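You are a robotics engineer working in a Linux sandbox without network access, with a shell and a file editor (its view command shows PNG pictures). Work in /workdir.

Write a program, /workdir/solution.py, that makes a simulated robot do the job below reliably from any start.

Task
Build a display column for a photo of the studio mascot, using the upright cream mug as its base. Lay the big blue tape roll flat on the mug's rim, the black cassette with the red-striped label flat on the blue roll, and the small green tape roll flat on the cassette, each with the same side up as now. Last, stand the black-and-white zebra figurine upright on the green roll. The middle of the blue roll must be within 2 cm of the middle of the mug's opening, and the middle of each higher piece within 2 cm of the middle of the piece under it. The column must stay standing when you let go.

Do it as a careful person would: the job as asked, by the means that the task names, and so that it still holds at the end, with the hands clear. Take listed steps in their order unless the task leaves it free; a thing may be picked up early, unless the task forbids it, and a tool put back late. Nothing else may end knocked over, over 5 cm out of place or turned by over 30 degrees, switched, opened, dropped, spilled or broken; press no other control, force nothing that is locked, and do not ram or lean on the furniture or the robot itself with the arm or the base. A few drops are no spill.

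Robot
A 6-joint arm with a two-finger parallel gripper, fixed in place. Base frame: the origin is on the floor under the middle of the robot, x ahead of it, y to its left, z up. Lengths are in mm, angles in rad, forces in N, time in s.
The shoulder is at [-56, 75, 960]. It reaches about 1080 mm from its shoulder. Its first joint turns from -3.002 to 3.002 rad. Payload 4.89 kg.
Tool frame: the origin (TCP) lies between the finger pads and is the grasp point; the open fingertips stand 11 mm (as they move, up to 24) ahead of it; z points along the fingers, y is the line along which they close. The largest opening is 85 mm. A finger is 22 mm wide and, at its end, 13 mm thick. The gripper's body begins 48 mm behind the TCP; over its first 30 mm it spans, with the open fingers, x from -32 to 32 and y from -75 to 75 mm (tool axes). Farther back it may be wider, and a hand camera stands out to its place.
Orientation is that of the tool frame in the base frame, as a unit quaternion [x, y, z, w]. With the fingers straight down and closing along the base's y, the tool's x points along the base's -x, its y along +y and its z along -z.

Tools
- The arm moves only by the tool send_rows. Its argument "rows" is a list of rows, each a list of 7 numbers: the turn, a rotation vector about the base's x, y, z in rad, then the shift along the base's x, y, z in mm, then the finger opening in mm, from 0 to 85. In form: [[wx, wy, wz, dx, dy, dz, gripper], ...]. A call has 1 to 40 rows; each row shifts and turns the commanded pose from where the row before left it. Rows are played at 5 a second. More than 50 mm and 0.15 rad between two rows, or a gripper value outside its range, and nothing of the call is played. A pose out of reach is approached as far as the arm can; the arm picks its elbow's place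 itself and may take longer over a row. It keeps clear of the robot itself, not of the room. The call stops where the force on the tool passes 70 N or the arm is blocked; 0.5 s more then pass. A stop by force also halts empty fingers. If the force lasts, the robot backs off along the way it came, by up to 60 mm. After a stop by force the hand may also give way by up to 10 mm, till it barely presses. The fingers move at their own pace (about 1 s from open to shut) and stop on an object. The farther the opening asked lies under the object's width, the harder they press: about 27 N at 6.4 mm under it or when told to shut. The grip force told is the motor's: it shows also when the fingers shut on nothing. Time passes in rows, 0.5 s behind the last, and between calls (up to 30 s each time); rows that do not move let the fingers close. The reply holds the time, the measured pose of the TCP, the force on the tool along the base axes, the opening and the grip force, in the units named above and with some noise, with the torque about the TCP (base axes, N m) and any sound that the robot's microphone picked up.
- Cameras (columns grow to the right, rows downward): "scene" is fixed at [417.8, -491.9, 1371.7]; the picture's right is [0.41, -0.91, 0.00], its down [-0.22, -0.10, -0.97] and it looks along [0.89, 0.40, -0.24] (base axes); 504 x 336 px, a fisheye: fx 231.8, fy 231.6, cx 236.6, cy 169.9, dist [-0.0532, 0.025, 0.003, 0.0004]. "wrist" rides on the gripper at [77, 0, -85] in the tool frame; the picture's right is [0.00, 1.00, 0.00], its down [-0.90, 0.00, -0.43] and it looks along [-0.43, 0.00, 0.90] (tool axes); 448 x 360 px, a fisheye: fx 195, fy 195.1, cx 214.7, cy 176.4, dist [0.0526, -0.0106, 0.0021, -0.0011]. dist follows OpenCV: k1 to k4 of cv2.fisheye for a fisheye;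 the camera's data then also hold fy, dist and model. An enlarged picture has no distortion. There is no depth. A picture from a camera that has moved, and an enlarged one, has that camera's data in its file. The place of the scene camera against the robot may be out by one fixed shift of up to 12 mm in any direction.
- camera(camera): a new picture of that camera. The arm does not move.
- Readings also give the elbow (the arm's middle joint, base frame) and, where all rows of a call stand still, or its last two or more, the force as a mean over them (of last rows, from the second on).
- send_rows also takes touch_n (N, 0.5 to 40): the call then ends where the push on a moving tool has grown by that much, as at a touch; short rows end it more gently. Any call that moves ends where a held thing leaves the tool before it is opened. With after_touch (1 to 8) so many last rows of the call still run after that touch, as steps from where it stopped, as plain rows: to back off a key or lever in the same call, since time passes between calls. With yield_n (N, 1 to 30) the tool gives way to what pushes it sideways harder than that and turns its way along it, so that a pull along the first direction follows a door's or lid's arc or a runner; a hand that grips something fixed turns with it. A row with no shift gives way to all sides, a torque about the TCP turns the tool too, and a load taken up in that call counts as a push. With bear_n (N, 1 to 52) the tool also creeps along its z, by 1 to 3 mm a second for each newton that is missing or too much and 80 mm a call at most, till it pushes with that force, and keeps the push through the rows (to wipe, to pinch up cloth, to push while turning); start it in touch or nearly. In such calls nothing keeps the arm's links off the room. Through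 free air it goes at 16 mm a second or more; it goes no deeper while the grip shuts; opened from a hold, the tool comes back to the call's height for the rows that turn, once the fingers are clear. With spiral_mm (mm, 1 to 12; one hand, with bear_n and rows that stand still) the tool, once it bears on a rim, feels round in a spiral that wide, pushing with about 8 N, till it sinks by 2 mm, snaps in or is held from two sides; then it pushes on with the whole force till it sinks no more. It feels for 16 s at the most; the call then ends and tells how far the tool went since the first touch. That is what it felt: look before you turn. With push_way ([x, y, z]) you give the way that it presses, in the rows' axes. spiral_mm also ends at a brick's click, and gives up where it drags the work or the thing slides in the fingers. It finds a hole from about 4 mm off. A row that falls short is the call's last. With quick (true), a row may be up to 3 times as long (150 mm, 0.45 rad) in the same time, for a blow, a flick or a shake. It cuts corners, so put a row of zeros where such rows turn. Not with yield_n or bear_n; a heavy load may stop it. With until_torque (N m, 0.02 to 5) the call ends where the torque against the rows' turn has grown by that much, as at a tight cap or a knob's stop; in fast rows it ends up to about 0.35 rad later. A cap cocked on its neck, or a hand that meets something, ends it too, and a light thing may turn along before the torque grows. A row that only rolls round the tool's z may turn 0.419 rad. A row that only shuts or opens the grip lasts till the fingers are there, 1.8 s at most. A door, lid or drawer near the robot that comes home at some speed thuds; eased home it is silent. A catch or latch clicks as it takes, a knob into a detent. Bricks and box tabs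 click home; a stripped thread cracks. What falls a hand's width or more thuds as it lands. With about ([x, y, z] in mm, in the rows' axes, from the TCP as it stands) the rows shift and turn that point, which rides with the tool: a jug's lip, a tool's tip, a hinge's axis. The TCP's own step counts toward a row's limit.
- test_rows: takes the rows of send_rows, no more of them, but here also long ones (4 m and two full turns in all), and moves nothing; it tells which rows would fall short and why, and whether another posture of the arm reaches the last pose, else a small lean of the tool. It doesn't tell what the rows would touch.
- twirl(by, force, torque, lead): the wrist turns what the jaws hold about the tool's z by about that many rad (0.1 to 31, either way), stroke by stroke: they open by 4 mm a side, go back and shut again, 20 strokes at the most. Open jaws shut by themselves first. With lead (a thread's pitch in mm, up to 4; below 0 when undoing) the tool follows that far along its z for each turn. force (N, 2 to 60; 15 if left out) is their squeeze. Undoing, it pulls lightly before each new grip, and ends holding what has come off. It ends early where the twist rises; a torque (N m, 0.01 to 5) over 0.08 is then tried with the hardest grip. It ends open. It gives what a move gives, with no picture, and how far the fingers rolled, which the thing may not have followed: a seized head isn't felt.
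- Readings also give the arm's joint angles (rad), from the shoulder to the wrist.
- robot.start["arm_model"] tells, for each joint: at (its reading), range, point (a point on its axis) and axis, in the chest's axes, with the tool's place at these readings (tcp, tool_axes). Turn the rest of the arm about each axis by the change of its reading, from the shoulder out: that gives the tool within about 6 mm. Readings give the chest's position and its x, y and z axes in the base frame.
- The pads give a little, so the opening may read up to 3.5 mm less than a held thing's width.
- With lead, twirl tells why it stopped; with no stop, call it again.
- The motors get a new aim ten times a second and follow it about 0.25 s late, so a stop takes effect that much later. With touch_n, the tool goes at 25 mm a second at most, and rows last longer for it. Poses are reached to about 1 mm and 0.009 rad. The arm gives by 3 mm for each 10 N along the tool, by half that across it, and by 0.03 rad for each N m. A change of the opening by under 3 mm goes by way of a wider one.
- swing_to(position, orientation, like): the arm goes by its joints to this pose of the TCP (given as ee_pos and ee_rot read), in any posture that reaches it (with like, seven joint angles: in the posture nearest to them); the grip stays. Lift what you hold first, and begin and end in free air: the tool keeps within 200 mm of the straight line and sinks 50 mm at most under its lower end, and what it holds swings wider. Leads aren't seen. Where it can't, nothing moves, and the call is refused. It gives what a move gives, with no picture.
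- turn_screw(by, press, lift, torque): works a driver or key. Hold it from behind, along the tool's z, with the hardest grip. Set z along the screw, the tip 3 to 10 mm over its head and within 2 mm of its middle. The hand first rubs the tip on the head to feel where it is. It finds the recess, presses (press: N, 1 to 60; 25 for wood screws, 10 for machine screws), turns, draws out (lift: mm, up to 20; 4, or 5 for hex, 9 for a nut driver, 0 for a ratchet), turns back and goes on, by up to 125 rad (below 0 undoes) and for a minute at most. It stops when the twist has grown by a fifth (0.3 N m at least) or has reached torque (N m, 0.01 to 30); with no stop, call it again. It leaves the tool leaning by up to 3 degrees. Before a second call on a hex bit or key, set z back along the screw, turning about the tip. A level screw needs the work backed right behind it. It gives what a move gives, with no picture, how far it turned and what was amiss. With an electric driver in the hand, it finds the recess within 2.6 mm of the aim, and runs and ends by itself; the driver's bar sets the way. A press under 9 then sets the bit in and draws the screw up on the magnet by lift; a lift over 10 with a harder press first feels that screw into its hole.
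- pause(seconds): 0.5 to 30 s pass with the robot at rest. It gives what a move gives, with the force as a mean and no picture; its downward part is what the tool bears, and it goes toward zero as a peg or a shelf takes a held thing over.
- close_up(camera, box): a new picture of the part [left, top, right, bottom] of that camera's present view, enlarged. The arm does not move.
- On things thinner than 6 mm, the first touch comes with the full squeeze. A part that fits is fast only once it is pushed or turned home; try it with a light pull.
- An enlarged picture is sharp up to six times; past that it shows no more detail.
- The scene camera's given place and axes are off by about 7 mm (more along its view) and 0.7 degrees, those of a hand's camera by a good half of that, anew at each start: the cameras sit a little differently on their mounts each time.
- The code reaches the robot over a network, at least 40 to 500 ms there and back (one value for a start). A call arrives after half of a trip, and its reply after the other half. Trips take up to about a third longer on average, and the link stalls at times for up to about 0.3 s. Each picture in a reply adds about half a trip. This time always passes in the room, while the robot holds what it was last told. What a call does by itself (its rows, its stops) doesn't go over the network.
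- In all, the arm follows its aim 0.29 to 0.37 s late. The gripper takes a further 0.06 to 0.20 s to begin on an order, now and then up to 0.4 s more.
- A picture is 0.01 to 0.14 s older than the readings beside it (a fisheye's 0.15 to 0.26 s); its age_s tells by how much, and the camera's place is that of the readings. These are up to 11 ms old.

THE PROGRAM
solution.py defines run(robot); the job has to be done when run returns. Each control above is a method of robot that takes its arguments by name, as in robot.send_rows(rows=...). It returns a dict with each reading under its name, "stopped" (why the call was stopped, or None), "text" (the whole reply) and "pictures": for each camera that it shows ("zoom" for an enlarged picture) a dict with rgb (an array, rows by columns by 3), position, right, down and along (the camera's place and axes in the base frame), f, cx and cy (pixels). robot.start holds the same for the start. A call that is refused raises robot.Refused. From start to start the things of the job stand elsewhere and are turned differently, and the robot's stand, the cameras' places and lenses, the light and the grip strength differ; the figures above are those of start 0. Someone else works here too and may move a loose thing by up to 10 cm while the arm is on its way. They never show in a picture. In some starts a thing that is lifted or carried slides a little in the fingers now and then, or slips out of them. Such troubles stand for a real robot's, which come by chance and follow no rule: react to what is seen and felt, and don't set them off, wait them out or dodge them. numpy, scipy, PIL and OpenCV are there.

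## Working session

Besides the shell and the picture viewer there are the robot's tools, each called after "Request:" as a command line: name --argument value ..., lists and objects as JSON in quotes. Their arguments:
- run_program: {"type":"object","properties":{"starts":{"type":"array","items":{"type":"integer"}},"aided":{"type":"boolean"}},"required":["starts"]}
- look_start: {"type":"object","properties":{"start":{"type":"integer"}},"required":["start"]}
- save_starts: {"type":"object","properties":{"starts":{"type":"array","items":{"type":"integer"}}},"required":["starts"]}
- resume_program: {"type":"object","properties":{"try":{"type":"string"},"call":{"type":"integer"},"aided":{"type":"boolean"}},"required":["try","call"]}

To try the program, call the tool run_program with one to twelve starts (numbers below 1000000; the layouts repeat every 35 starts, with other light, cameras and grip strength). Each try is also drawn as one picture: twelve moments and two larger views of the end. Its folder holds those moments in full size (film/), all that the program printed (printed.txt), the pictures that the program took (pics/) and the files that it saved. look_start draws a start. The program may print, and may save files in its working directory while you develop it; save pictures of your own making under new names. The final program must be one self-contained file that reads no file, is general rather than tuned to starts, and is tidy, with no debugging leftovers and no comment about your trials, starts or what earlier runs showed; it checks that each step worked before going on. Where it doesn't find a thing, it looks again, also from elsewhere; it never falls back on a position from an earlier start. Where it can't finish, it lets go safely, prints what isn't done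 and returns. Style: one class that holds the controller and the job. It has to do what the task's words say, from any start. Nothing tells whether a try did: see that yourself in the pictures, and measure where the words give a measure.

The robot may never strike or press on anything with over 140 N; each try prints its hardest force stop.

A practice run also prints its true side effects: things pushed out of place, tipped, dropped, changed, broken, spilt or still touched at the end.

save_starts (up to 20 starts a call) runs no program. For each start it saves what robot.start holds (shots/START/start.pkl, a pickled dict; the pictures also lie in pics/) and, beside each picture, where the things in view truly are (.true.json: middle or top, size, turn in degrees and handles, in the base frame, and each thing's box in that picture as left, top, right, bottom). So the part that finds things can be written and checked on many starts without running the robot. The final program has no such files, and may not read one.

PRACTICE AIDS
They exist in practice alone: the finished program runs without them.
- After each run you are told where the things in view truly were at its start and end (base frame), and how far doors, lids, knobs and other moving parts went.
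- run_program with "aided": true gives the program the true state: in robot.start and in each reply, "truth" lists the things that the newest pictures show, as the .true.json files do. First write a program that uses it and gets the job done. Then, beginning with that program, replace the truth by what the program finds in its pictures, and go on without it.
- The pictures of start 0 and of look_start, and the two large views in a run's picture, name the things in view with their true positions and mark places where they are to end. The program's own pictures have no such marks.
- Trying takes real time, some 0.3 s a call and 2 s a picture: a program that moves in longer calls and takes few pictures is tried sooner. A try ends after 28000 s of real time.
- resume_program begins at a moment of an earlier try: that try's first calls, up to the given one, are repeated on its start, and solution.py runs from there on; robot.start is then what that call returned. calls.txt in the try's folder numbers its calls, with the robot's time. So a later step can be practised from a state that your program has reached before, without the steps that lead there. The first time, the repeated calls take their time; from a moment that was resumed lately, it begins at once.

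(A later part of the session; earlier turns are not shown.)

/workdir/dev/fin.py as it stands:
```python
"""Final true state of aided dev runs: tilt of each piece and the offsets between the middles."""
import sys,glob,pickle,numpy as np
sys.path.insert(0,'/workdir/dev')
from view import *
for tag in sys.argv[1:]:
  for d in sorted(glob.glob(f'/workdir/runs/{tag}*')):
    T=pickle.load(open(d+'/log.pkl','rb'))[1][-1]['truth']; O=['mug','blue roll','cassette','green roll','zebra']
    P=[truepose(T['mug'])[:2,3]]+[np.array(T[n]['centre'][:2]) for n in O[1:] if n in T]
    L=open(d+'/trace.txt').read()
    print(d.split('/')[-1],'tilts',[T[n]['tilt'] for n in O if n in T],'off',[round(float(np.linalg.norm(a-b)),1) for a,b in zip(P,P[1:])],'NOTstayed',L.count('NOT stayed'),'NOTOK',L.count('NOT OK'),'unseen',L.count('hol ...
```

Request:
run_program --starts '[69,70,73,74,75,77,79,80,81,82,84,85]' --aided true

```text
start 69: the program ran to its end; ended at 469 s after 199 calls; force stops 0; side effects: none; picture: runs/040_start69/film.png
truly, at the start (base frame, mm): masking tape middle [241.0, 508.0, 812.0], turned -136.0 degrees; mug middle [343.0, 408.0, 847.0], turned -82.0 degrees; cassette middle [98.0, 689.0, 804.0], turned -45.0 degrees; insulating tape middle [427.0, 668.0, 809.0], turned 4.0 degrees; zebra figurine middle [918.0, 190.0, 1056.0], turned -67.0 degrees
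truly, at the end (base frame, mm): masking tape middle [342.0, 426.0, 907.0], turned -171.0 degrees; mug middle [343.0, 408.0, 847.0], turned -82.0 degrees; cassette middle [342.0, 427.0, 924.0], turned -100.0 degrees; insulating tape middle [342.0, 427.0, 938.0], turned -50.0 degrees; zebra figurine middle [335.0, 432.0, 991.0], turned -31.0 degrees
truly, parts that move: interface level dial turns from 0 (shut) to 270 (open) degrees: 130 at the start, 130 to 130 on the way, 130 at the end; piano c 2 key turns from 0 (shut) to 3 (open) degrees: -0 at the start, -0 to -0 on the way, -0 at the end; piano e 2 key turns from 0 (shut) to 3 (open) degrees: -0 at the start, -0 to -0 on the way, -0 at the end; interface link button slides from 0 (shut) to 2 (open) mm: -0 at the start, -0 to -0 on the way, -0 at the end; interface cut button slides from 0 (shut) to 2 (open) mm: -0 at the start, -0 to -0 on the way, -0 at the end; interface 48v button slides from 0 (shut) to 2 (open) mm: -0 at the start, -0 to -0 on the way, -0 at the end; interface mute button slides from 0 (shut) to 2 (open) mm: -0 at the start, -0 to -0 on the way, -0 at the end; interface phase button slides from 0 (shut) to 2 (open) mm: -0 at the start, -0 to -0 on the way, -0 at the end
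The column stands.

start 70: the program ran to its end; ended at 438 s after 195 calls; force stops 0; side effects: none; picture: runs/040_start70/film.png
truly, at the start (base frame, mm): masking tape middle [512.0, 324.0, 812.0], turned 163.0 degrees; mug middle [552.0, 143.0, 847.0], turned 124.0 degrees; cassette middle [544.0, 517.0, 804.0], turned -90.0 degrees; insulating tape middle [820.0, 365.0, 809.0], turned 70.0 degrees; zebra figurine middle [784.0, -415.0, 1056.0], turned -112.0 degrees
truly, at the end (base frame, mm): masking tape middle [562.0, 127.0, 907.0], turned 151.0 degrees; mug middle [552.0, 143.0, 847.0], turned 124.0 degrees; cassette middle [563.0, 126.0, 924.0], turned -150.0 degrees; insulating tape middle [562.0, 126.0, 938.0], turned 34.0 degrees; zebra figurine middle [561.0, 133.0, 991.0], turned -71.0 degrees
truly, parts that move: interface level dial turns from 0 (shut) to 270 (open) degrees: 130 at the start, 130 to 130 on the way, 130 at the end; piano c 2 key turns from 0 (shut) to 3 (open) degrees: -0 at the start, -0 to -0 on the way, -0 at the end; piano d 2 key turns from 0 (shut) to 3 (open) degrees: -0 at the start, -0 to -0 on the way, -0 at the end; piano e 2 key turns from 0 (shut) to 3 (open) degrees: -0 at the start, -0 to -0 on the way, -0 at the end; interface link button slides from 0 (shut) to 2 (open) mm: -0 at the start, -0 to -0 on the way, -0 at the end; interface cut button slides from 0 (shut) to 2 (open) mm: -0 at the start, -0 to -0 on the way, -0 at the end; interface 48v button slides from 0 (shut) to 2 (open) mm: -0 at the start, -0 to -0 on the way, -0 at the end; recorder record button slides from 0 (shut) to 2 (open) mm: -0 at the start, -0 to -0 on the way, -0 at the end
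The column stands.

start 73: the program ran to its end; ended at 455 s after 175 calls; force stops 0; side effects: zebra is still touched; picture: runs/040_start73/film.png
truly, at the start (base frame, mm): masking tape middle [764.0, 1.0, 812.0], turned 41.0 degrees; mug middle [614.0, -99.0, 847.0], turned -96.0 degrees; cassette middle [875.0, 78.0, 804.0], turned -135.0 degrees; insulating tape middle [865.0, -118.0, 809.0], turned 97.0 degrees; zebra figurine middle [402.0, -706.0, 1056.0], turned -157.0 degrees; computer middle [737.0, -593.0, 1221.0], turned -135.0 degrees; slim hard drive middle [552.0, -619.0, 980.0], turned -135.0 degrees; direct box middle [415.0, -684.0, 992.0], turned -140.0 degrees; controller volume knob middle [514.0, -472.0, 877.0], turned to 100.0 degrees (shut 0.0, open 270.0); controller phones knob middle [552.0, -437.0, 875.0], turned to 0.0 degrees (shut 0.0, open 270.0); controller talk level knob middle [466.0, -517.0, 873.0], turned to 100.0 degrees (shut 0.0, open 270.0); controller cue knob middle [438.0, -549.0, 876.0], turned to 160.0 degrees (shut 0.0, open 270.0); white drive cord middle [570.0, -709.0, 1022.0]; grey backup drive middle [728.0, -509.0, 986.0], turned -145.0 degrees; monitor controller middle [550.0, -478.0, 873.0], turned -136.0 degrees; black drive cord middle [689.0, -622.0, 1003.0]
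truly, at the end (base frame, mm): masking tape middle [616.0, -81.0, 907.0], turned 13.0 degrees; mug middle [614.0, -99.0, 847.0], turned -96.0 degrees; cassette middle [617.0, -81.0, 924.0], turned -170.0 degrees; insulating tape middle [617.0, -80.0, 938.0], turned 69.0 degrees; zebra figurine middle [462.0, -298.0, 1062.0], turned -43.0 degrees; space bar middle [446.0, -313.0, 807.0], slid to -0.0 (shut 0.0, open 2.0); alt key middle [497.0, -265.0, 807.0], slid to -0.0 (shut 0.0, open 2.0); fn key middle [514.0, -249.0, 807.0], slid to -0.0 (shut 0.0, open 2.0); shift key middle [536.0, -252.0, 809.0], slid to -0.0 (shut 0.0, open 2.0); computer keyboard middle [420.0, -401.0, 807.0], turned -136.0 degrees; caps key middle [552.0, -262.0, 810.0], slid to -0.0 (shut 0.0, open 2.0); tab key middle [566.0, -274.0, 812.0], slid to -0.0 (shut 0.0, open 2.0); ctrl key middle [531.0, -233.0, 807.0], slid to -0.0 (shut 0.0, open 2.0); monitor controller middle [550.0, -478.0, 873.0], turned -136.0 degrees; interface level dial middle [677.0, -296.0, 846.0], turned to 130.0 degrees (shut 0.0, open 270.0); wooden shim middle [764.0, -360.0, 973.0], turned -149.0 degrees
truly, parts that move: controller volume knob turns from 0 (shut) to 270 (open) degrees: 100 at the start, 100 to 100 on the way, 100 at the end; controller phones knob turns from 0 (shut) to 270 (open) degrees: 0 at the start, 0 to 0 on the way, 0 at the end; controller talk level knob turns from 0 (shut) to 270 (open) degrees: 100 at the start, 100 to 100 on the way, 100 at the end; controller cue knob turns from 0 (shut) to 270 (open) degrees: 160 at the start, 160 to 160 on the way, 160 at the end; interface level dial turns from 0 (shut) to 270 (open) degrees: 130 at the start, 130 to 130 on the way,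 130 at the end; interface link button slides from 0 (shut) to 2 (open) mm: -0 at the start, -0 to -0 on the way, -0 at the end; interface cut button slides from 0 (shut) to 2 (open) mm: -0 at the start, -0 to -0 on the way, -0 at the end; interface 48v button slides from 0 (shut) to 2 (open) mm: -0 at the start, -0 to -0 on the way, -0 at the end
Trying again: the cassette slipped out of the fingers.
Trying again: the column has lost a piece.
Stopped: the zebra could not be set down on the desk.
Stopped: the zebra could not be set down on the desk.
Not done: cassette, green roll, zebra not on the column.

start 74: the program ran to its end; ended at 500 s after 232 calls; force stops 0; side effects: none; picture: runs/040_start74/film.png
truly, at the start (base frame, mm): masking tape middle [479.0, -256.0, 812.0], turned -163.0 degrees; mug middle [319.0, -322.0, 847.0], turned 54.0 degrees; cassette middle [629.0, -120.0, 804.0], turned -135.0 degrees; insulating tape middle [738.0, -279.0, 809.0], turned 48.0 degrees; zebra figurine middle [119.0, -918.0, 1056.0], turned -157.0 degrees; wooden shim middle [481.0, -573.0, 973.0], turned -149.0 degrees; computer middle [454.0, -805.0, 1221.0], turned -135.0 degrees
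truly, at the end (base frame, mm): masking tape middle [308.0, -336.0, 907.0], turned 153.0 degrees; mug middle [319.0, -322.0, 847.0], turned 54.0 degrees; cassette middle [308.0, -338.0, 924.0], turned -180.0 degrees; insulating tape middle [308.0, -338.0, 938.0], turned -12.0 degrees; zebra figurine middle [315.0, -342.0, 991.0], turned 150.0 degrees
truly, parts that move: interface 48v button slides from 0 (shut) to 2 (open) mm: -0 at the start, -0 to -0 on the way, -0 at the end; recorder record button slides from 0 (shut) to 2 (open) mm: -0 at the start, -0 to -0 on the way, -0 at the end; recorder play button slides from 0 (shut) to 2 (open) mm: -0 at the start, -0 to -0 on the way, -0 at the end; interface level dial turns from 0 (shut) to 270 (open) degrees: 130 at the start, 130 to 130 on the way, 130 at the end; interface link button slides from 0 (shut) to 2 (open) mm: -0 at the start, -0 to -0 on the way, -0 at the end; interface cut button slides from 0 (shut) to 2 (open) mm: -0 at the start, -0 to -0 on the way, -0 at the end; interface mute button slides from 0 (shut) to 2 (open) mm: -0 at the start, -0 to -0 on the way, -0 at the end; interface phase button slides from 0 (shut) to 2 (open) mm: -0 at the start, -0 to -0 on the way, -0 at the end
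Trying again: the blue roll slipped out of the fingers.
Trying again: the green roll slipped out of the fingers.
The column stands.

start 75: the program ran to its end; ended at 689 s after 330 calls; force stops 0; side effects: none; picture: runs/040_start75/film.png
truly, at the start (base frame, mm): masking tape middle [742.0, -21.0, 812.0], turned -135.0 degrees; mug middle [833.0, -139.0, 847.0], turned 135.0 degrees; cassette middle [867.0, 120.0, 804.0], turned -135.0 degrees; insulating tape middle [929.0, -78.0, 809.0], turned 136.0 degrees; zebra figurine middle [402.0, -706.0, 1056.0], turned -157.0 degrees
truly, at the end (base frame, mm): masking tape middle [847.0, -153.0, 907.0], turned -136.0 degrees; mug middle [833.0, -139.0, 847.0], turned 135.0 degrees; cassette middle [849.0, -154.0, 924.0], turned -50.0 degrees; insulating tape middle [848.0, -156.0, 938.0], turned 100.0 degrees; zebra figurine middle [855.0, -153.0, 991.0], turned -161.0 degrees
truly, parts that move: interface level dial turns from 0 (shut) to 270 (open) degrees: 130 at the start, 130 to 130 on the way, 130 at the end; piano c 2 key turns from 0 (shut) to 3 (open) degrees: -0 at the start, -0 to -0 on the way, -0 at the end; piano d 2 key turns from 0 (shut) to 3 (open) degrees: -0 at the start, -0 to -0 on the way, -0 at the end; piano e 2 key turns from 0 (shut) to 3 (open) degrees: -0 at the start, -0 to -0 on the way, -0 at the end; interface link button slides from 0 (shut) to 2 (open) mm: -0 at the start, -0 to -0 on the way, -0 at the end; interface cut button slides from 0 (shut) to 2 (open) mm: -0 at the start, -0 to -0 on the way, -0 at the end; interface 48v button slides from 0 (shut) to 2 (open) mm: -0 at the start, -0 to -0 on the way, -0 at the end; recorder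 record button slides from 0 (shut) to 2 (open) mm: -0 at the start, -0 to -0 on the way, -0 at the end
Trying again: held like that, the green roll could not be set on the cassette.
Trying again: held like that, the green roll could not be set on the cassette.
The column stands.

start 77: the program ran to its end; ended at 379 s after 188 calls; force stops 0; side effects: none; picture: runs/040_start77/film.png
truly, at the start (base frame, mm): masking tape middle [788.0, -50.0, 812.0], turned -143.0 degrees; mug middle [654.0, -126.0, 847.0], turned 173.0 degrees; cassette middle [900.0, 39.0, 804.0], turned -135.0 degrees; insulating tape middle [836.0, -172.0, 809.0], turned -8.0 degrees; zebra figurine middle [437.0, -741.0, 1056.0], turned -157.0 degrees; controller volume knob middle [549.0, -507.0, 877.0], turned to 100.0 degrees (shut 0.0, open 270.0); controller phones knob middle [588.0, -472.0, 875.0], turned to 0.0 degrees (shut 0.0, open 270.0); controller talk level knob middle [501.0, -552.0, 873.0], turned to 100.0 degrees (shut 0.0, open 270.0); slim hard drive middle [587.0, -655.0, 980.0], turned -135.0 degrees; controller cue knob middle [474.0, -584.0, 876.0], turned to 160.0 degrees (shut 0.0, open 270.0); alt key middle [431.0, -396.0, 807.0], slid to -0.0 (shut 0.0, open 2.0); menu key middle [414.0, -412.0, 807.0], slid to -0.0 (shut 0.0, open 2.0); space bar middle [482.0, -348.0, 807.0], slid to -0.0 (shut 0.0, open 2.0); shift key middle [407.0, -444.0, 809.0], slid to -0.0 (shut 0.0, open 2.0); ctrl key middle [392.0, -433.0, 807.0], slid to -0.0 (shut 0.0, open 2.0); return key middle [416.0, -461.0, 810.0], slid to -0.0 (shut 0.0, open 2.0)
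truly, at the end (base frame, mm): masking tape middle [672.0, -129.0, 907.0], turned -155.0 degrees; mug middle [654.0, -126.0, 847.0], turned 173.0 degrees; cassette middle [672.0, -129.0, 924.0], turned -110.0 degrees; insulating tape middle [671.0, -130.0, 938.0], turned -12.0 degrees; zebra figurine middle [672.0, -123.0, 991.0], turned -98.0 degrees
truly, parts that move: controller volume knob turns from 0 (shut) to 270 (open) degrees: 100 at the start, 100 to 100 on the way, 100 at the end; controller phones knob turns from 0 (shut) to 270 (open) degrees: 0 at the start, 0 to 0 on the way, 0 at the end; controller talk level knob turns from 0 (shut) to 270 (open) degrees: 100 at the start, 100 to 100 on the way, 100 at the end; controller cue knob turns from 0 (shut) to 270 (open) degrees: 160 at the start, 160 to 160 on the way, 160 at the end; alt key slides from 0 (shut) to 2 (open) mm: -0 at the start, -0 to -0 on the way, -0 at the end; menu key slides from 0 (shut) to 2 (open) mm: -0 at the start, -0 to -0 on the way, -0 at the end; space bar slides from 0 (shut) to 2 (open) mm: -0 at the start, -0 to -0 on the way, -0 at the end; shift key slides from 0 (shut) to 2 (open) mm: -0 at the start, -0 to -0 on the way, -0 at the end
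Trying again: the cassette slipped out of the fingers.
Trying again: the cassette slipped out of the fingers.
The column stands.

start 79: the program ran to its end; ended at 367 s after 172 calls; force stops 0; side effects: none; picture: runs/040_start79/film.png
truly, at the start (base frame, mm): masking tape middle [640.0, 410.0, 812.0], turned -90.0 degrees; mug middle [642.0, 245.0, 847.0], turned -9.0 degrees; cassette middle [595.0, 534.0, 804.0], turned -90.0 degrees; insulating tape middle [882.0, 467.0, 809.0], turned 106.0 degrees; zebra figurine middle [883.0, -315.0, 1056.0], turned -112.0 degrees
truly, at the end (base frame, mm): masking tape middle [624.0, 247.0, 907.0], turned -115.0 degrees; mug middle [642.0, 245.0, 847.0], turned -9.0 degrees; cassette middle [625.0, 247.0, 924.0], turned -120.0 degrees; insulating tape middle [626.0, 247.0, 938.0], turned 86.0 degrees; zebra figurine middle [624.0, 256.0, 991.0], turned -70.0 degrees
truly, parts that move: interface level dial turns from 0 (shut) to 270 (open) degrees: 130 at the start, 130 to 130 on the way, 130 at the end; piano c 2 key turns from 0 (shut) to 3 (open) degrees: -0 at the start, -0 to -0 on the way, -0 at the end; piano d 2 key turns from 0 (shut) to 3 (open) degrees: -0 at the start, -0 to -0 on the way, -0 at the end; piano e 2 key turns from 0 (shut) to 3 (open) degrees: -0 at the start, -0 to -0 on the way, -0 at the end; interface link button slides from 0 (shut) to 2 (open) mm: -0 at the start, -0 to -0 on the way, -0 at the end; interface cut button slides from 0 (shut) to 2 (open) mm: -0 at the start, -0 to -0 on the way, -0 at the end; interface 48v button slides from 0 (shut) to 2 (open) mm: -0 at the start, -0 to -0 on the way, -0 at the end; recorder record button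 slides from 0 (shut) to 2 (open) mm: -0 at the start, -0 to -0 on the way, -0 at the end
The column stands.

start 80: the program ran to its end; ended at 369 s after 157 calls; force stops 0; side effects: none; picture: runs/040_start80/film.png
truly, at the start (base frame, mm): masking tape middle [730.0, -35.0, 812.0], turned 134.0 degrees; mug middle [621.0, -127.0, 847.0], turned 130.0 degrees; cassette middle [798.0, 100.0, 804.0], turned -135.0 degrees; insulating tape middle [916.0, -112.0, 809.0], turned -43.0 degrees; zebra figurine middle [402.0, -706.0, 1056.0], turned -157.0 degrees
truly, at the end (base frame, mm): masking tape middle [633.0, -141.0, 907.0], turned 124.0 degrees; mug middle [621.0, -127.0, 847.0], turned 130.0 degrees; cassette middle [633.0, -140.0, 924.0], turned -120.0 degrees; insulating tape middle [631.0, -138.0, 938.0], turned -88.0 degrees; zebra figurine middle [634.0, -129.0, 991.0], turned -100.0 degrees
truly, parts that move: interface level dial turns from 0 (shut) to 270 (open) degrees: 130 at the start, 130 to 130 on the way, 130 at the end; piano c 2 key turns from 0 (shut) to 3 (open) degrees: -0 at the start, -0 to -0 on the way, -0 at the end; piano d 2 key turns from 0 (shut) to 3 (open) degrees: -0 at the start, -0 to -0 on the way, -0 at the end; piano e 2 key turns from 0 (shut) to 3 (open) degrees: -0 at the start, -0 to -0 on the way, -0 at the end; interface link button slides from 0 (shut) to 2 (open) mm: -0 at the start, -0 to -0 on the way, -0 at the end; interface cut button slides from 0 (shut) to 2 (open) mm: -0 at the start, -0 to -0 on the way, -0 at the end; interface 48v button slides from 0 (shut) to 2 (open) mm: -0 at the start, -0 to -0 on the way, -0 at the end; interface mute button slides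 from 0 (shut) to 2 (open) mm: -0 at the start, -0 to -0 on the way, -0 at the end
The column stands.

start 81: the program ran to its end; ended at 321 s after 153 calls; force stops 0; side effects: none; picture: runs/040_start81/film.png
truly, at the start (base frame, mm): masking tape middle [696.0, 33.0, 812.0], turned 115.0 degrees; mug middle [587.0, -82.0, 847.0], turned 153.0 degrees; cassette middle [813.0, 140.0, 804.0], turned -135.0 degrees; insulating tape middle [909.0, -27.0, 809.0], turned 43.0 degrees
truly, at the end (base frame, mm): masking tape middle [603.0, -90.0, 907.0], turned 97.0 degrees; mug middle [587.0, -82.0, 847.0], turned 153.0 degrees; cassette middle [604.0, -90.0, 924.0], turned -110.0 degrees; insulating tape middle [605.0, -90.0, 938.0], turned 6.0 degrees; zebra figurine middle [606.0, -83.0, 991.0], turned -101.0 degrees
truly, parts that move: interface level dial turns from 0 (shut) to 270 (open) degrees: 130 at the start, 130 to 130 on the way, 130 at the end; piano c 2 key turns from 0 (shut) to 3 (open) degrees: -0 at the start, -0 to -0 on the way, -0 at the end; piano d 2 key turns from 0 (shut) to 3 (open) degrees: -0 at the start, -0 to -0 on the way, -0 at the end; interface output button slides from 0 (shut) to 2 (open) mm: -0 at the start, -0 to -0 on the way, -0 at the end; piano e 2 key turns from 0 (shut) to 3 (open) degrees: -0 at the start, -0 to -0 on the way, -0 at the end; interface link button slides from 0 (shut) to 2 (open) mm: -0 at the start, -0 to -0 on the way, -0 at the end; interface cut button slides from 0 (shut) to 2 (open) mm: -0 at the start, -0 to -0 on the way, -0 at the end; recorder record button slides from 0 (shut) to 2 (open) mm: -0 at the start, -0 to -0 on the way, -0 at the end
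The column stands.

start 82: the program ran to its end; ended at 427 s after 178 calls; force stops 0; side effects: none; picture: runs/040_start82/film.png
truly, at the start (base frame, mm): masking tape middle [553.0, -699.0, 812.0], turned 125.0 degrees; mug middle [361.0, -597.0, 847.0], turned 124.0 degrees; cassette middle [665.0, -563.0, 804.0], turned 180.0 degrees; insulating tape middle [557.0, -851.0, 809.0], turned -21.0 degrees; zebra figurine middle [-215.0, -834.0, 1056.0], turned 158.0 degrees; alt key middle [164.0, -589.0, 807.0], slid to -0.0 (shut 0.0, open 2.0); space bar middle [94.0, -587.0, 807.0], slid to -0.0 (shut 0.0, open 2.0); c key middle [133.0, -606.0, 809.0], slid to -0.0 (shut 0.0, open 2.0); x key middle [152.0, -606.0, 809.0], slid to -0.0 (shut 0.0, open 2.0); fn key middle [187.0, -589.0, 807.0], slid to -0.0 (shut 0.0, open 2.0); v key middle [115.0, -605.0, 809.0], slid to -0.0 (shut 0.0, open 2.0); z key middle [171.0, -607.0, 809.0], slid to -0.0 (shut 0.0, open 2.0); b key middle [96.0, -605.0, 809.0], slid to -0.0 (shut 0.0, open 2.0); d key middle [142.0, -624.0, 810.0], slid to -0.0 (shut 0.0, open 2.0); f key middle [124.0, -624.0, 810.0], slid to -0.0 (shut 0.0, open 2.0); ctrl key middle [211.0, -590.0, 807.0], slid to -0.0 (shut 0.0, open 2.0)
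truly, at the end (base frame, mm): masking tape middle [371.0, -612.0, 907.0], turned 114.0 degrees; mug middle [361.0, -597.0, 847.0], turned 124.0 degrees; cassette middle [371.0, -613.0, 924.0], turned -160.0 degrees; insulating tape middle [371.0, -612.0, 938.0], turned -44.0 degrees; zebra figurine middle [377.0, -609.0, 991.0], turned -169.0 degrees
truly, parts that move: alt key slides from 0 (shut) to 2 (open) mm: -0 at the start, -0 to -0 on the way, -0 at the end; space bar slides from 0 (shut) to 2 (open) mm: -0 at the start, -0 to -0 on the way, -0 at the end; c key slides from 0 (shut) to 2 (open) mm: -0 at the start, -0 to -0 on the way, -0 at the end; x key slides from 0 (shut) to 2 (open) mm: -0 at the start, -0 to -0 on the way, -0 at the end; fn key slides from 0 (shut) to 2 (open) mm: -0 at the start, -0 to -0 on the way, -0 at the end; v key slides from 0 (shut) to 2 (open) mm: -0 at the start, -0 to -0 on the way, -0 at the end; z key slides from 0 (shut) to 2 (open) mm: -0 at the start, -0 to -0 on the way, -0 at the end; b key slides from 0 (shut) to 2 (open) mm: -0 at the start, -0 to -0 on the way, -0 at the end
The column stands.

start 84: the program ran to its end; ended at 380 s after 167 calls; force stops 0; side effects: none; picture: runs/040_start84/film.png
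truly, at the start (base frame, mm): masking tape middle [730.0, 16.0, 812.0], turned 145.0 degrees; mug middle [628.0, -115.0, 847.0], turned 122.0 degrees; cassette middle [824.0, 121.0, 804.0], turned -135.0 degrees; insulating tape middle [907.0, -4.0, 809.0], turned 102.0 degrees; zebra figurine middle [402.0, -706.0, 1056.0], turned -157.0 degrees
truly, at the end (base frame, mm): masking tape middle [681.0, -93.0, 907.0], turned 127.0 degrees; mug middle [671.0, -79.0, 847.0], turned 122.0 degrees; cassette middle [681.0, -94.0, 924.0], turned -110.0 degrees; insulating tape middle [680.0, -94.0, 938.0], turned 95.0 degrees; zebra figurine middle [680.0, -87.0, 991.0], turned -90.0 degrees
truly, parts that move: interface level dial turns from 0 (shut) to 270 (open) degrees: 130 at the start, 130 to 130 on the way, 130 at the end; piano c 2 key turns from 0 (shut) to 3 (open) degrees: -0 at the start, -0 to -0 on the way, -0 at the end; piano d 2 key turns from 0 (shut) to 3 (open) degrees: -0 at the start, -0 to -0 on the way, -0 at the end; piano e 2 key turns from 0 (shut) to 3 (open) degrees: -0 at the start, -0 to -0 on the way, -0 at the end; interface link button slides from 0 (shut) to 2 (open) mm: -0 at the start, -0 to -0 on the way, -0 at the end; interface cut button slides from 0 (shut) to 2 (open) mm: -0 at the start, -0 to -0 on the way, -0 at the end; interface 48v button slides from 0 (shut) to 2 (open) mm: -0 at the start, -0 to -0 on the way, -0 at the end; recorder record button slides from 0 (shut) to 2 (open) mm: -0 at the start, -0 to -0 on the way, -0 at the end
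Trying again: the mug has been moved.
The column stands.

start 85: the program ran to its end; ended at 507 s after 212 calls; force stops 0; side effects: none; picture: runs/040_start85/film.png
truly, at the start (base frame, mm): masking tape middle [469.0, 152.0, 812.0], turned 19.0 degrees; mug middle [511.0, -20.0, 847.0], turned 62.0 degrees; cassette middle [585.0, 264.0, 804.0], turned -90.0 degrees; insulating tape middle [707.0, 228.0, 809.0], turned -111.0 degrees; zebra figurine middle [734.0, -565.0, 1056.0], turned -112.0 degrees; computer middle [890.0, -248.0, 1221.0], turned -90.0 degrees; wooden shim middle [745.0, -65.0, 973.0], turned -104.0 degrees; controller phones knob middle [650.0, -269.0, 875.0], turned to 0.0 degrees (shut 0.0, open 270.0); controller volume knob middle [647.0, -321.0, 877.0], turned to 100.0 degrees (shut 0.0, open 270.0); grey backup drive middle [825.0, -195.0, 986.0], turned -100.0 degrees; slim hard drive middle [778.0, -398.0, 980.0], turned -90.0 degrees; ground lift switch middle [712.0, -473.0, 988.0], turned to -0.0 degrees (shut 0.0, open 24.0); leather pick pouch middle [805.0, -52.0, 982.0], turned -172.0 degrees; controller talk level knob middle [645.0, -387.0, 873.0], turned to 100.0 degrees (shut 0.0, open 270.0); 6 key middle [559.0, -251.0, 814.0], slid to -0.0 (shut 0.0, open 2.0); g key middle [523.0, -245.0, 810.0], slid to -0.0 (shut 0.0, open 2.0)
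truly, at the end (base frame, mm): masking tape middle [504.0, -35.0, 907.0], turned -22.0 degrees; mug middle [511.0, -20.0, 847.0], turned 62.0 degrees; cassette middle [504.0, -35.0, 924.0], turned -110.0 degrees; insulating tape middle [503.0, -37.0, 938.0], turned -155.0 degrees; zebra figurine middle [505.0, -30.0, 991.0], turned -153.0 degrees; wooden shim middle [745.0, -65.0, 973.0], turned -104.0 degrees
truly, parts that move: controller phones knob turns from 0 (shut) to 270 (open) degrees: 0 at the start, 0 to 0 on the way, 0 at the end; controller volume knob turns from 0 (shut) to 270 (open) degrees: 100 at the start, 100 to 100 on the way, 100 at the end; ground lift switch turns from 0 (shut) to 24 (open) degrees: -0 at the start, -0 to -0 on the way, -0 at the end; controller talk level knob turns from 0 (shut) to 270 (open) degrees: 100 at the start, 100 to 100 on the way, 100 at the end; 6 key slides from 0 (shut) to 2 (open) mm: -0 at the start, -0 to -0 on the way, -0 at the end; g key slides from 0 (shut) to 2 (open) mm: -0 at the start, -0 to -0 on the way, -0 at the end; interface level dial turns from 0 (shut) to 270 (open) degrees: 130 at the start, 130 to 130 on the way, 130 at the end; piano c 2 key turns from 0 (shut) to 3 (open) degrees: -0 at the start, -0 to -0 on the way, -0 at the end
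Trying again: the arm was stopped on its way: stopped in row 5: the held thing left the tool; the commanded pose is now the measured one.
Trying again: the cassette slipped out of the fingers.
The column stands.
```

```bash
cd /workdir/dev; python3 fin.py 040 | cut -c1-160; awk '$1>=128' ../runs/040_start73/trace.txt | cut -c1-130 | grep -vE '#[0-9]+ [a-z ]+ 0\.[0-4]'
```

```text
040_start69 tilts [0, 0, 0, 0, 0] off [1.8, 1.0, 0.0, 8.6] NOTstayed 0 NOTOK 0 unseen 0 sides 
040_start70 tilts [0, 0, 0, 0, 0] off [0.7, 1.4, 1.0, 7.1] NOTstayed 2 NOTOK 0 unseen 0 sides 
040_start73 tilts [0, 0, 0, 0, 4] off [0.9, 1.0, 1.0, 267.5] NOTstayed 2 NOTOK 1 unseen 0 sides 
040_start74 tilts [0, 0, 0, 0, 0] off [1.4, 2.0, 0.0, 8.1] NOTstayed 0 NOTOK 0 unseen 0 sides 0.0/0 0.35/0 0.0/0 0.24/0 0.0/0 0.0/0 0.35/0 0.29/0 0.34/0 0.32/0 
040_start75 tilts [0, 0, 0, 0, 0] off [0.8, 2.2, 2.2, 7.6] NOTstayed 2 NOTOK 10 unseen 0 sides 
040_start77 tilts [0, 0, 0, 0, 0] off [1.1, 0.0, 1.4, 7.1] NOTstayed 0 NOTOK 0 unseen 0 sides 
040_start79 tilts [0, 0, 0, 0, 0] off [1.2, 1.0, 1.0, 9.2] NOTstayed 2 NOTOK 0 unseen 0 sides 
040_start80 tilts [0, 0, 0, 0, 0] off [0.6, 1.0, 2.8, 9.5] NOTstayed 0 NOTOK 0 unseen 0 sides 
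040_start81 tilts [0, 0, 0, 0, 0] off [1.1, 1.0, 1.0, 7.1] NOTstayed 0 NOTOK 0 unseen 0 sides 
040_start82 tilts [0, 0, 0, 0, 0] off [1.0, 1.0, 1.0, 6.7] NOTstayed 0 NOTOK 0 unseen 0 sides 
040_start84 tilts [0, 0, 0, 0, 0] off [2.1, 1.0, 1.0, 7.0] NOTstayed 0 NOTOK 0 unseen 0 sides 
040_start85 tilts [0, 0, 0, 0, 0] off [2.6, 0.0, 2.2, 7.3] NOTstayed 2 NOTOK 0 unseen 0 sides 
128 324 column_stayed
129 324   #50 cassette 0.8 33 err [0.0, -0.8, 0.0] tilt 0.0/0
130 324   #51 green roll 1.0 55 err [0.6, -0.5, 0.7] tilt 0.3/0
130 324 lower
133 333   touch [616.9, -77.7, 952.1] [-0.8, 0.3, 0.6] [-0.03, 0.0, 0.01]
134 333   #52 green roll 1.0 56 err [0.5, -1.5, 0.3] tilt 0.3/1
137 340  ok [0.2, -0.6, 0.2] 76.0
138 344 locate green roll
140 347   #53 green roll 1.0 64 err [0.4, -0.5, 0.0] tilt 0.0/0
140 347 stack zebra
140 347 survey
142 353   #54 zebra 0.88 113 err [0.9, 2.0, 0.0] tilt 0.0/0
142 353 locate zebra
144 358   #55 zebra 0.94 79 err [1.2, -0.2, 0.0] tilt 0.0/0
144 358 pick zebra
147 379   #56 zebra 0.93 111 err [2.5, -1.6, 0.0] tilt 0.0/0
150 386   #57 zebra 0.92 84 err [3.4, -2.1, 0.0] tilt 0.0/0
155 396   #58 zebra 0.95 62 err [0.6, 0.6, -0.6] tilt 1.2/0
155 396  held 44.5 tilt 64.4 [-1.5, 0.5, 1.7, 3.2, 0.9, -0.4]
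155 396 put
155 396 carry_beside
156 396   #59 zebra 0.94 61 err [0.2, 0.9, -0.7] tilt 1.5/0
156 396 hover
157 405 column_stayed
158 405   #60 green roll 0.8 32 err [6.3, 1.0, 0.0] tilt 0.0/0
159 405   #61 zebra 0.52 32 err [-25.9, -0.7, 15.4] tilt 15.0/23
159 405   #61 zebra 0.99 82 err [-15.3, 5.0, 9.8] tilt 23.1/23
159 405   #61 zebra 0.99 82 err [-16.2, 4.8, 9.7] tilt 23.3/23
159 405 lower
159 405  NOT OK [0.1, -0.4, -0.7] 41.3
159 405 check_column
159 405 locate green roll
161 414   #62 green roll 0.85 34 err [8.8, -6.0, 0.0] tilt 0.0/0
161 414 locate cassette
163 417   #63 cassette 0.56 15 err [3.2, 3.4, 0.0] tilt 0.0/0
163 417   #63 cassette 0.61 17 err [3.0, -0.9, 9.0] tilt 180.0/0
163 417   #63 cassette 0.61 17 err [3.0, -1.1, 9.0] tilt 180.0/0
164 417   #64 cassette 0.54 7 err [-75.1, -46.4, -111.0] tilt 180.0/0
164 417   #64 cassette 0.69 9 err [-75.1, -46.0, -111.0] tilt 180.0/0
165 417   #65 cassette 0.58 21 err [-52.7, 37.9, 0.0] tilt 0.0/0
165 417   #65 cassette 0.59 22 err [-53.4, 38.1, 9.0] tilt 180.0/0
165 417   #65 cassette 0.57 21 err [-53.1, 38.0, 9.0] tilt 180.0/0
167 430   #66 cassette 0.59 17 err [14.5, 5.7, 0.0] tilt 0.0/0
167 430   #66 cassette 0.55 16 err [14.5, 6.1, 9.0] tilt 180.0/0
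167 430   #66 cassette 0.62 18 err [14.5, 7.5, 9.0] tilt 180.0/0
169 430   #68 cassette 0.53 18 err [-39.6, -4.8, 0.0] tilt 0.0/0
171 448   #69 cassette 0.68 19 err [2.1, 6.7, 0.0] tilt 0.0/0
171 448   #69 cassette 0.83 24 err [1.9, 5.1, 9.0] tilt 180.0/0
171 448 locate blue roll
173 451   #70 blue roll 1.0 25 err [2.3, 3.8, 0.0] tilt 0.0/0
173 451 check_column
173 451 locate blue roll
175 454   #71 blue roll 1.0 26 err [2.2, 3.9, 0.0] tilt 0.0/0
175 454 stack cassette
175 454 set_aside
175 454 hover
175 454 hover
175 454 hover
175 454 hover
175 454 hover
175 454 stand_clear
175 454 set_aside
175 454 hover
175 454 hover
175 454 hover
175 454 hover
175 454 hover
175 454 end cpu 112
```

```bash
cd /workdir/dev; awk '/stack green/{f=1} f' ../runs/040_start75/trace.txt | cut -c1-110 | grep -vE '#[0-9]+ [a-z ]+ 0\.[0-4]' | grep -vE 'column_stayed|check_column|locate' | head -64
```

```text
93 221 stack green roll
95 228   #36 green roll 1.0 64 err [0.2, 0.5, 0.0] tilt 0.0/0
95 228 pick green roll
95 228 pull_out green roll
98 242   #37 green roll 0.98 53 err [0.5, -0.2, 0.0] tilt 0.0/0
105 264   #38 green roll 1.0 64 err [0.3, 0.7, 0.0] tilt 0.0/0
108 276   #39 green roll 1.0 64 err [0.6, 0.5, 0.0] tilt 0.0/0
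111 282   #40 green roll 1.0 64 err [0.6, -0.1, 0.0] tilt 0.0/0
116 293   #41 green roll 1.0 55 err [0.2, -0.7, 0.3] tilt 0.3/0
116 293  held 62.0 tilt 17.2 [-0.1, 0.8, 1.2, 2.3, 1.7, 0.6]
116 293 put
116 293 carry_beside
118 296   #42 green roll 1.0 55 err [0.3, -0.3, 0.6] tilt 0.3/0
118 296 hover
121 301   #43 cassette 0.88 36 err [-0.6, -0.3, 0.0] tilt 0.0/0
122 301   #44 green roll 1.0 54 err [0.2, 0.6, 1.3] tilt 0.9/1
122 301 lower
124 305   touch [845.6, -150.5, 958.2] [-0.1, 0.0, 0.0] [0.01, 0.03, 0.0]
125 305   #45 green roll 1.0 54 err [-0.3, 0.2, 1.5] tilt 1.2/1
126 307  NOT OK [-1.5, 1.3, -0.9] 62.0
128 313   #46 cassette 0.73 76 err [-0.3, -0.1, 0.0] tilt 0.0/0
129 313   #47 green roll 1.0 54 err [-0.3, 0.0, 1.0] tilt 0.3/0
129 313 hover
131 318   #48 cassette 0.9 36 err [-0.7, -0.2, 0.0] tilt 0.0/0
132 318   #49 green roll 1.0 54 err [0.0, 0.0, 0.9] tilt 0.6/0
132 318 lower
134 322   touch [845.4, -151.3, 958.1] [-0.8, -0.5, -0.8] [-0.01, -0.03, -0.02]
135 322   #50 green roll 1.0 54 err [-0.4, -0.0, 2.2] tilt 2.1/2
136 325  NOT OK [0.0, 1.1, 0.1] 62.0
138 329   #51 cassette 0.75 77 err [-0.2, -0.3, 0.0] tilt 0.0/0
139 329   #52 green roll 1.0 54 err [0.2, -0.2, 0.3] tilt 0.4/0
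139 329 hover
141 334   #53 cassette 0.88 36 err [-0.5, 0.0, 0.0] tilt 0.0/0
142 334   #54 green roll 1.0 54 err [-0.6, 0.5, 1.0] tilt 0.4/0
142 334 lower
144 339   touch [846.5, -150.9, 958.5] [-0.2, 0.0, -1.0] [0.04, -0.01, 0.02]
145 339   #55 green roll 1.0 54 err [-0.5, 0.0, 0.8] tilt 0.8/1
146 341  NOT OK [-0.7, 0.7, -0.9] 62.0
148 345   #56 cassette 0.75 76 err [-0.2, -0.2, 0.0] tilt 0.0/0
149 345   #57 green roll 1.0 54 err [0.1, 0.2, 0.8] tilt 0.5/0
149 345 hover
151 350   #58 cassette 0.84 32 err [-0.8, -0.3, 0.0] tilt 0.0/0
152 350   #59 green roll 1.0 54 err [-0.2, -0.1, 0.6] tilt 0.1/1
152 350 lower
154 354   touch [847.3, -151.0, 957.4] [-0.9, 0.7, 0.1] [0.01, 0.03, 0.0]
155 354   #60 green roll 1.0 54 err [-0.1, 0.2, 0.7] tilt 1.2/1
156 356  NOT OK [-0.6, 0.0, -1.1] 62.0
156 356 set_aside
156 356 hover
158 361   #61 green roll 1.0 54 err [0.1, -0.3, 0.7] tilt 0.5/0
158 361 lower
162 369   touch [880.6, 67.9, 822.9] [0.3, 0.2, 0.6] [0.01, -0.01, -0.03]
163 369   #62 green roll 1.0 54 err [-0.7, -0.1, 0.3] tilt 0.2/1
166 374  ok [0.3, 0.0, -0.1] 76.0
169 381   #63 green roll 1.0 64 err [-0.2, 0.1, -0.0] tilt 0.0/0
171 387   #64 cassette 0.81 101 err [-0.0, -0.5, 0.0] tilt 0.0/0
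171 387 stack green roll
173 392   #65 green roll 1.0 64 err [-0.3, 0.3, -0.0] tilt 0.0/0
173 392 pick green roll
176 401   #66 green roll 1.0 64 err [-0.1, -0.1, -0.0] tilt 0.0/0
179 407   #67 green roll 1.0 64 err [0.0, -0.2, -0.0] tilt 0.0/0
187 422   #68 green roll 1.0 55 err [0.7, -0.1, -0.1] tilt 0.6/0
187 422  held 61.0 tilt 17.1 [-0.0, 0.8, 1.2, 2.3, 1.7, 0.4]
187 422 put
```

```bash
cd /workdir/dev; grep -B8 -A14 'left the tool' ../runs/040_start85/trace.txt | cut -c1-190 | grep -vE '#[0-9]+ [a-z ]+ 0\.[0-4]' | head -40
```

```text
63 145 pick cassette
66 155   #28 cassette 0.97 120 err [-0.4, 0.6, 0.0] tilt 0.0/0
69 161   #29 cassette 0.95 118 err [-0.4, 0.4, 0.0] tilt 0.0/0
77 175   #30 cassette 0.85 94 err [-0.3, 1.3, 0.7] tilt 1.5/1
77 175   #30 cassette 0.91 95 err [-0.3, 1.3, 0.7] tilt 1.7/1
77 175  held 64.1 tilt 0.2 [0.2, 0.4, 1.8, 2.2, 1.6, -1.3]
77 175 put
77 175 carry_beside
78 178 !! send_rows stopped in row 5: the held thing left the tool; the commanded pose is now the measured one [569.0, 206.8, 876.1] 28.6 [0.0, -0.7, -0.2] []
78 178 check_column
78 178 locate blue roll
79 182 locate cassette
91 208 examine cassette
```

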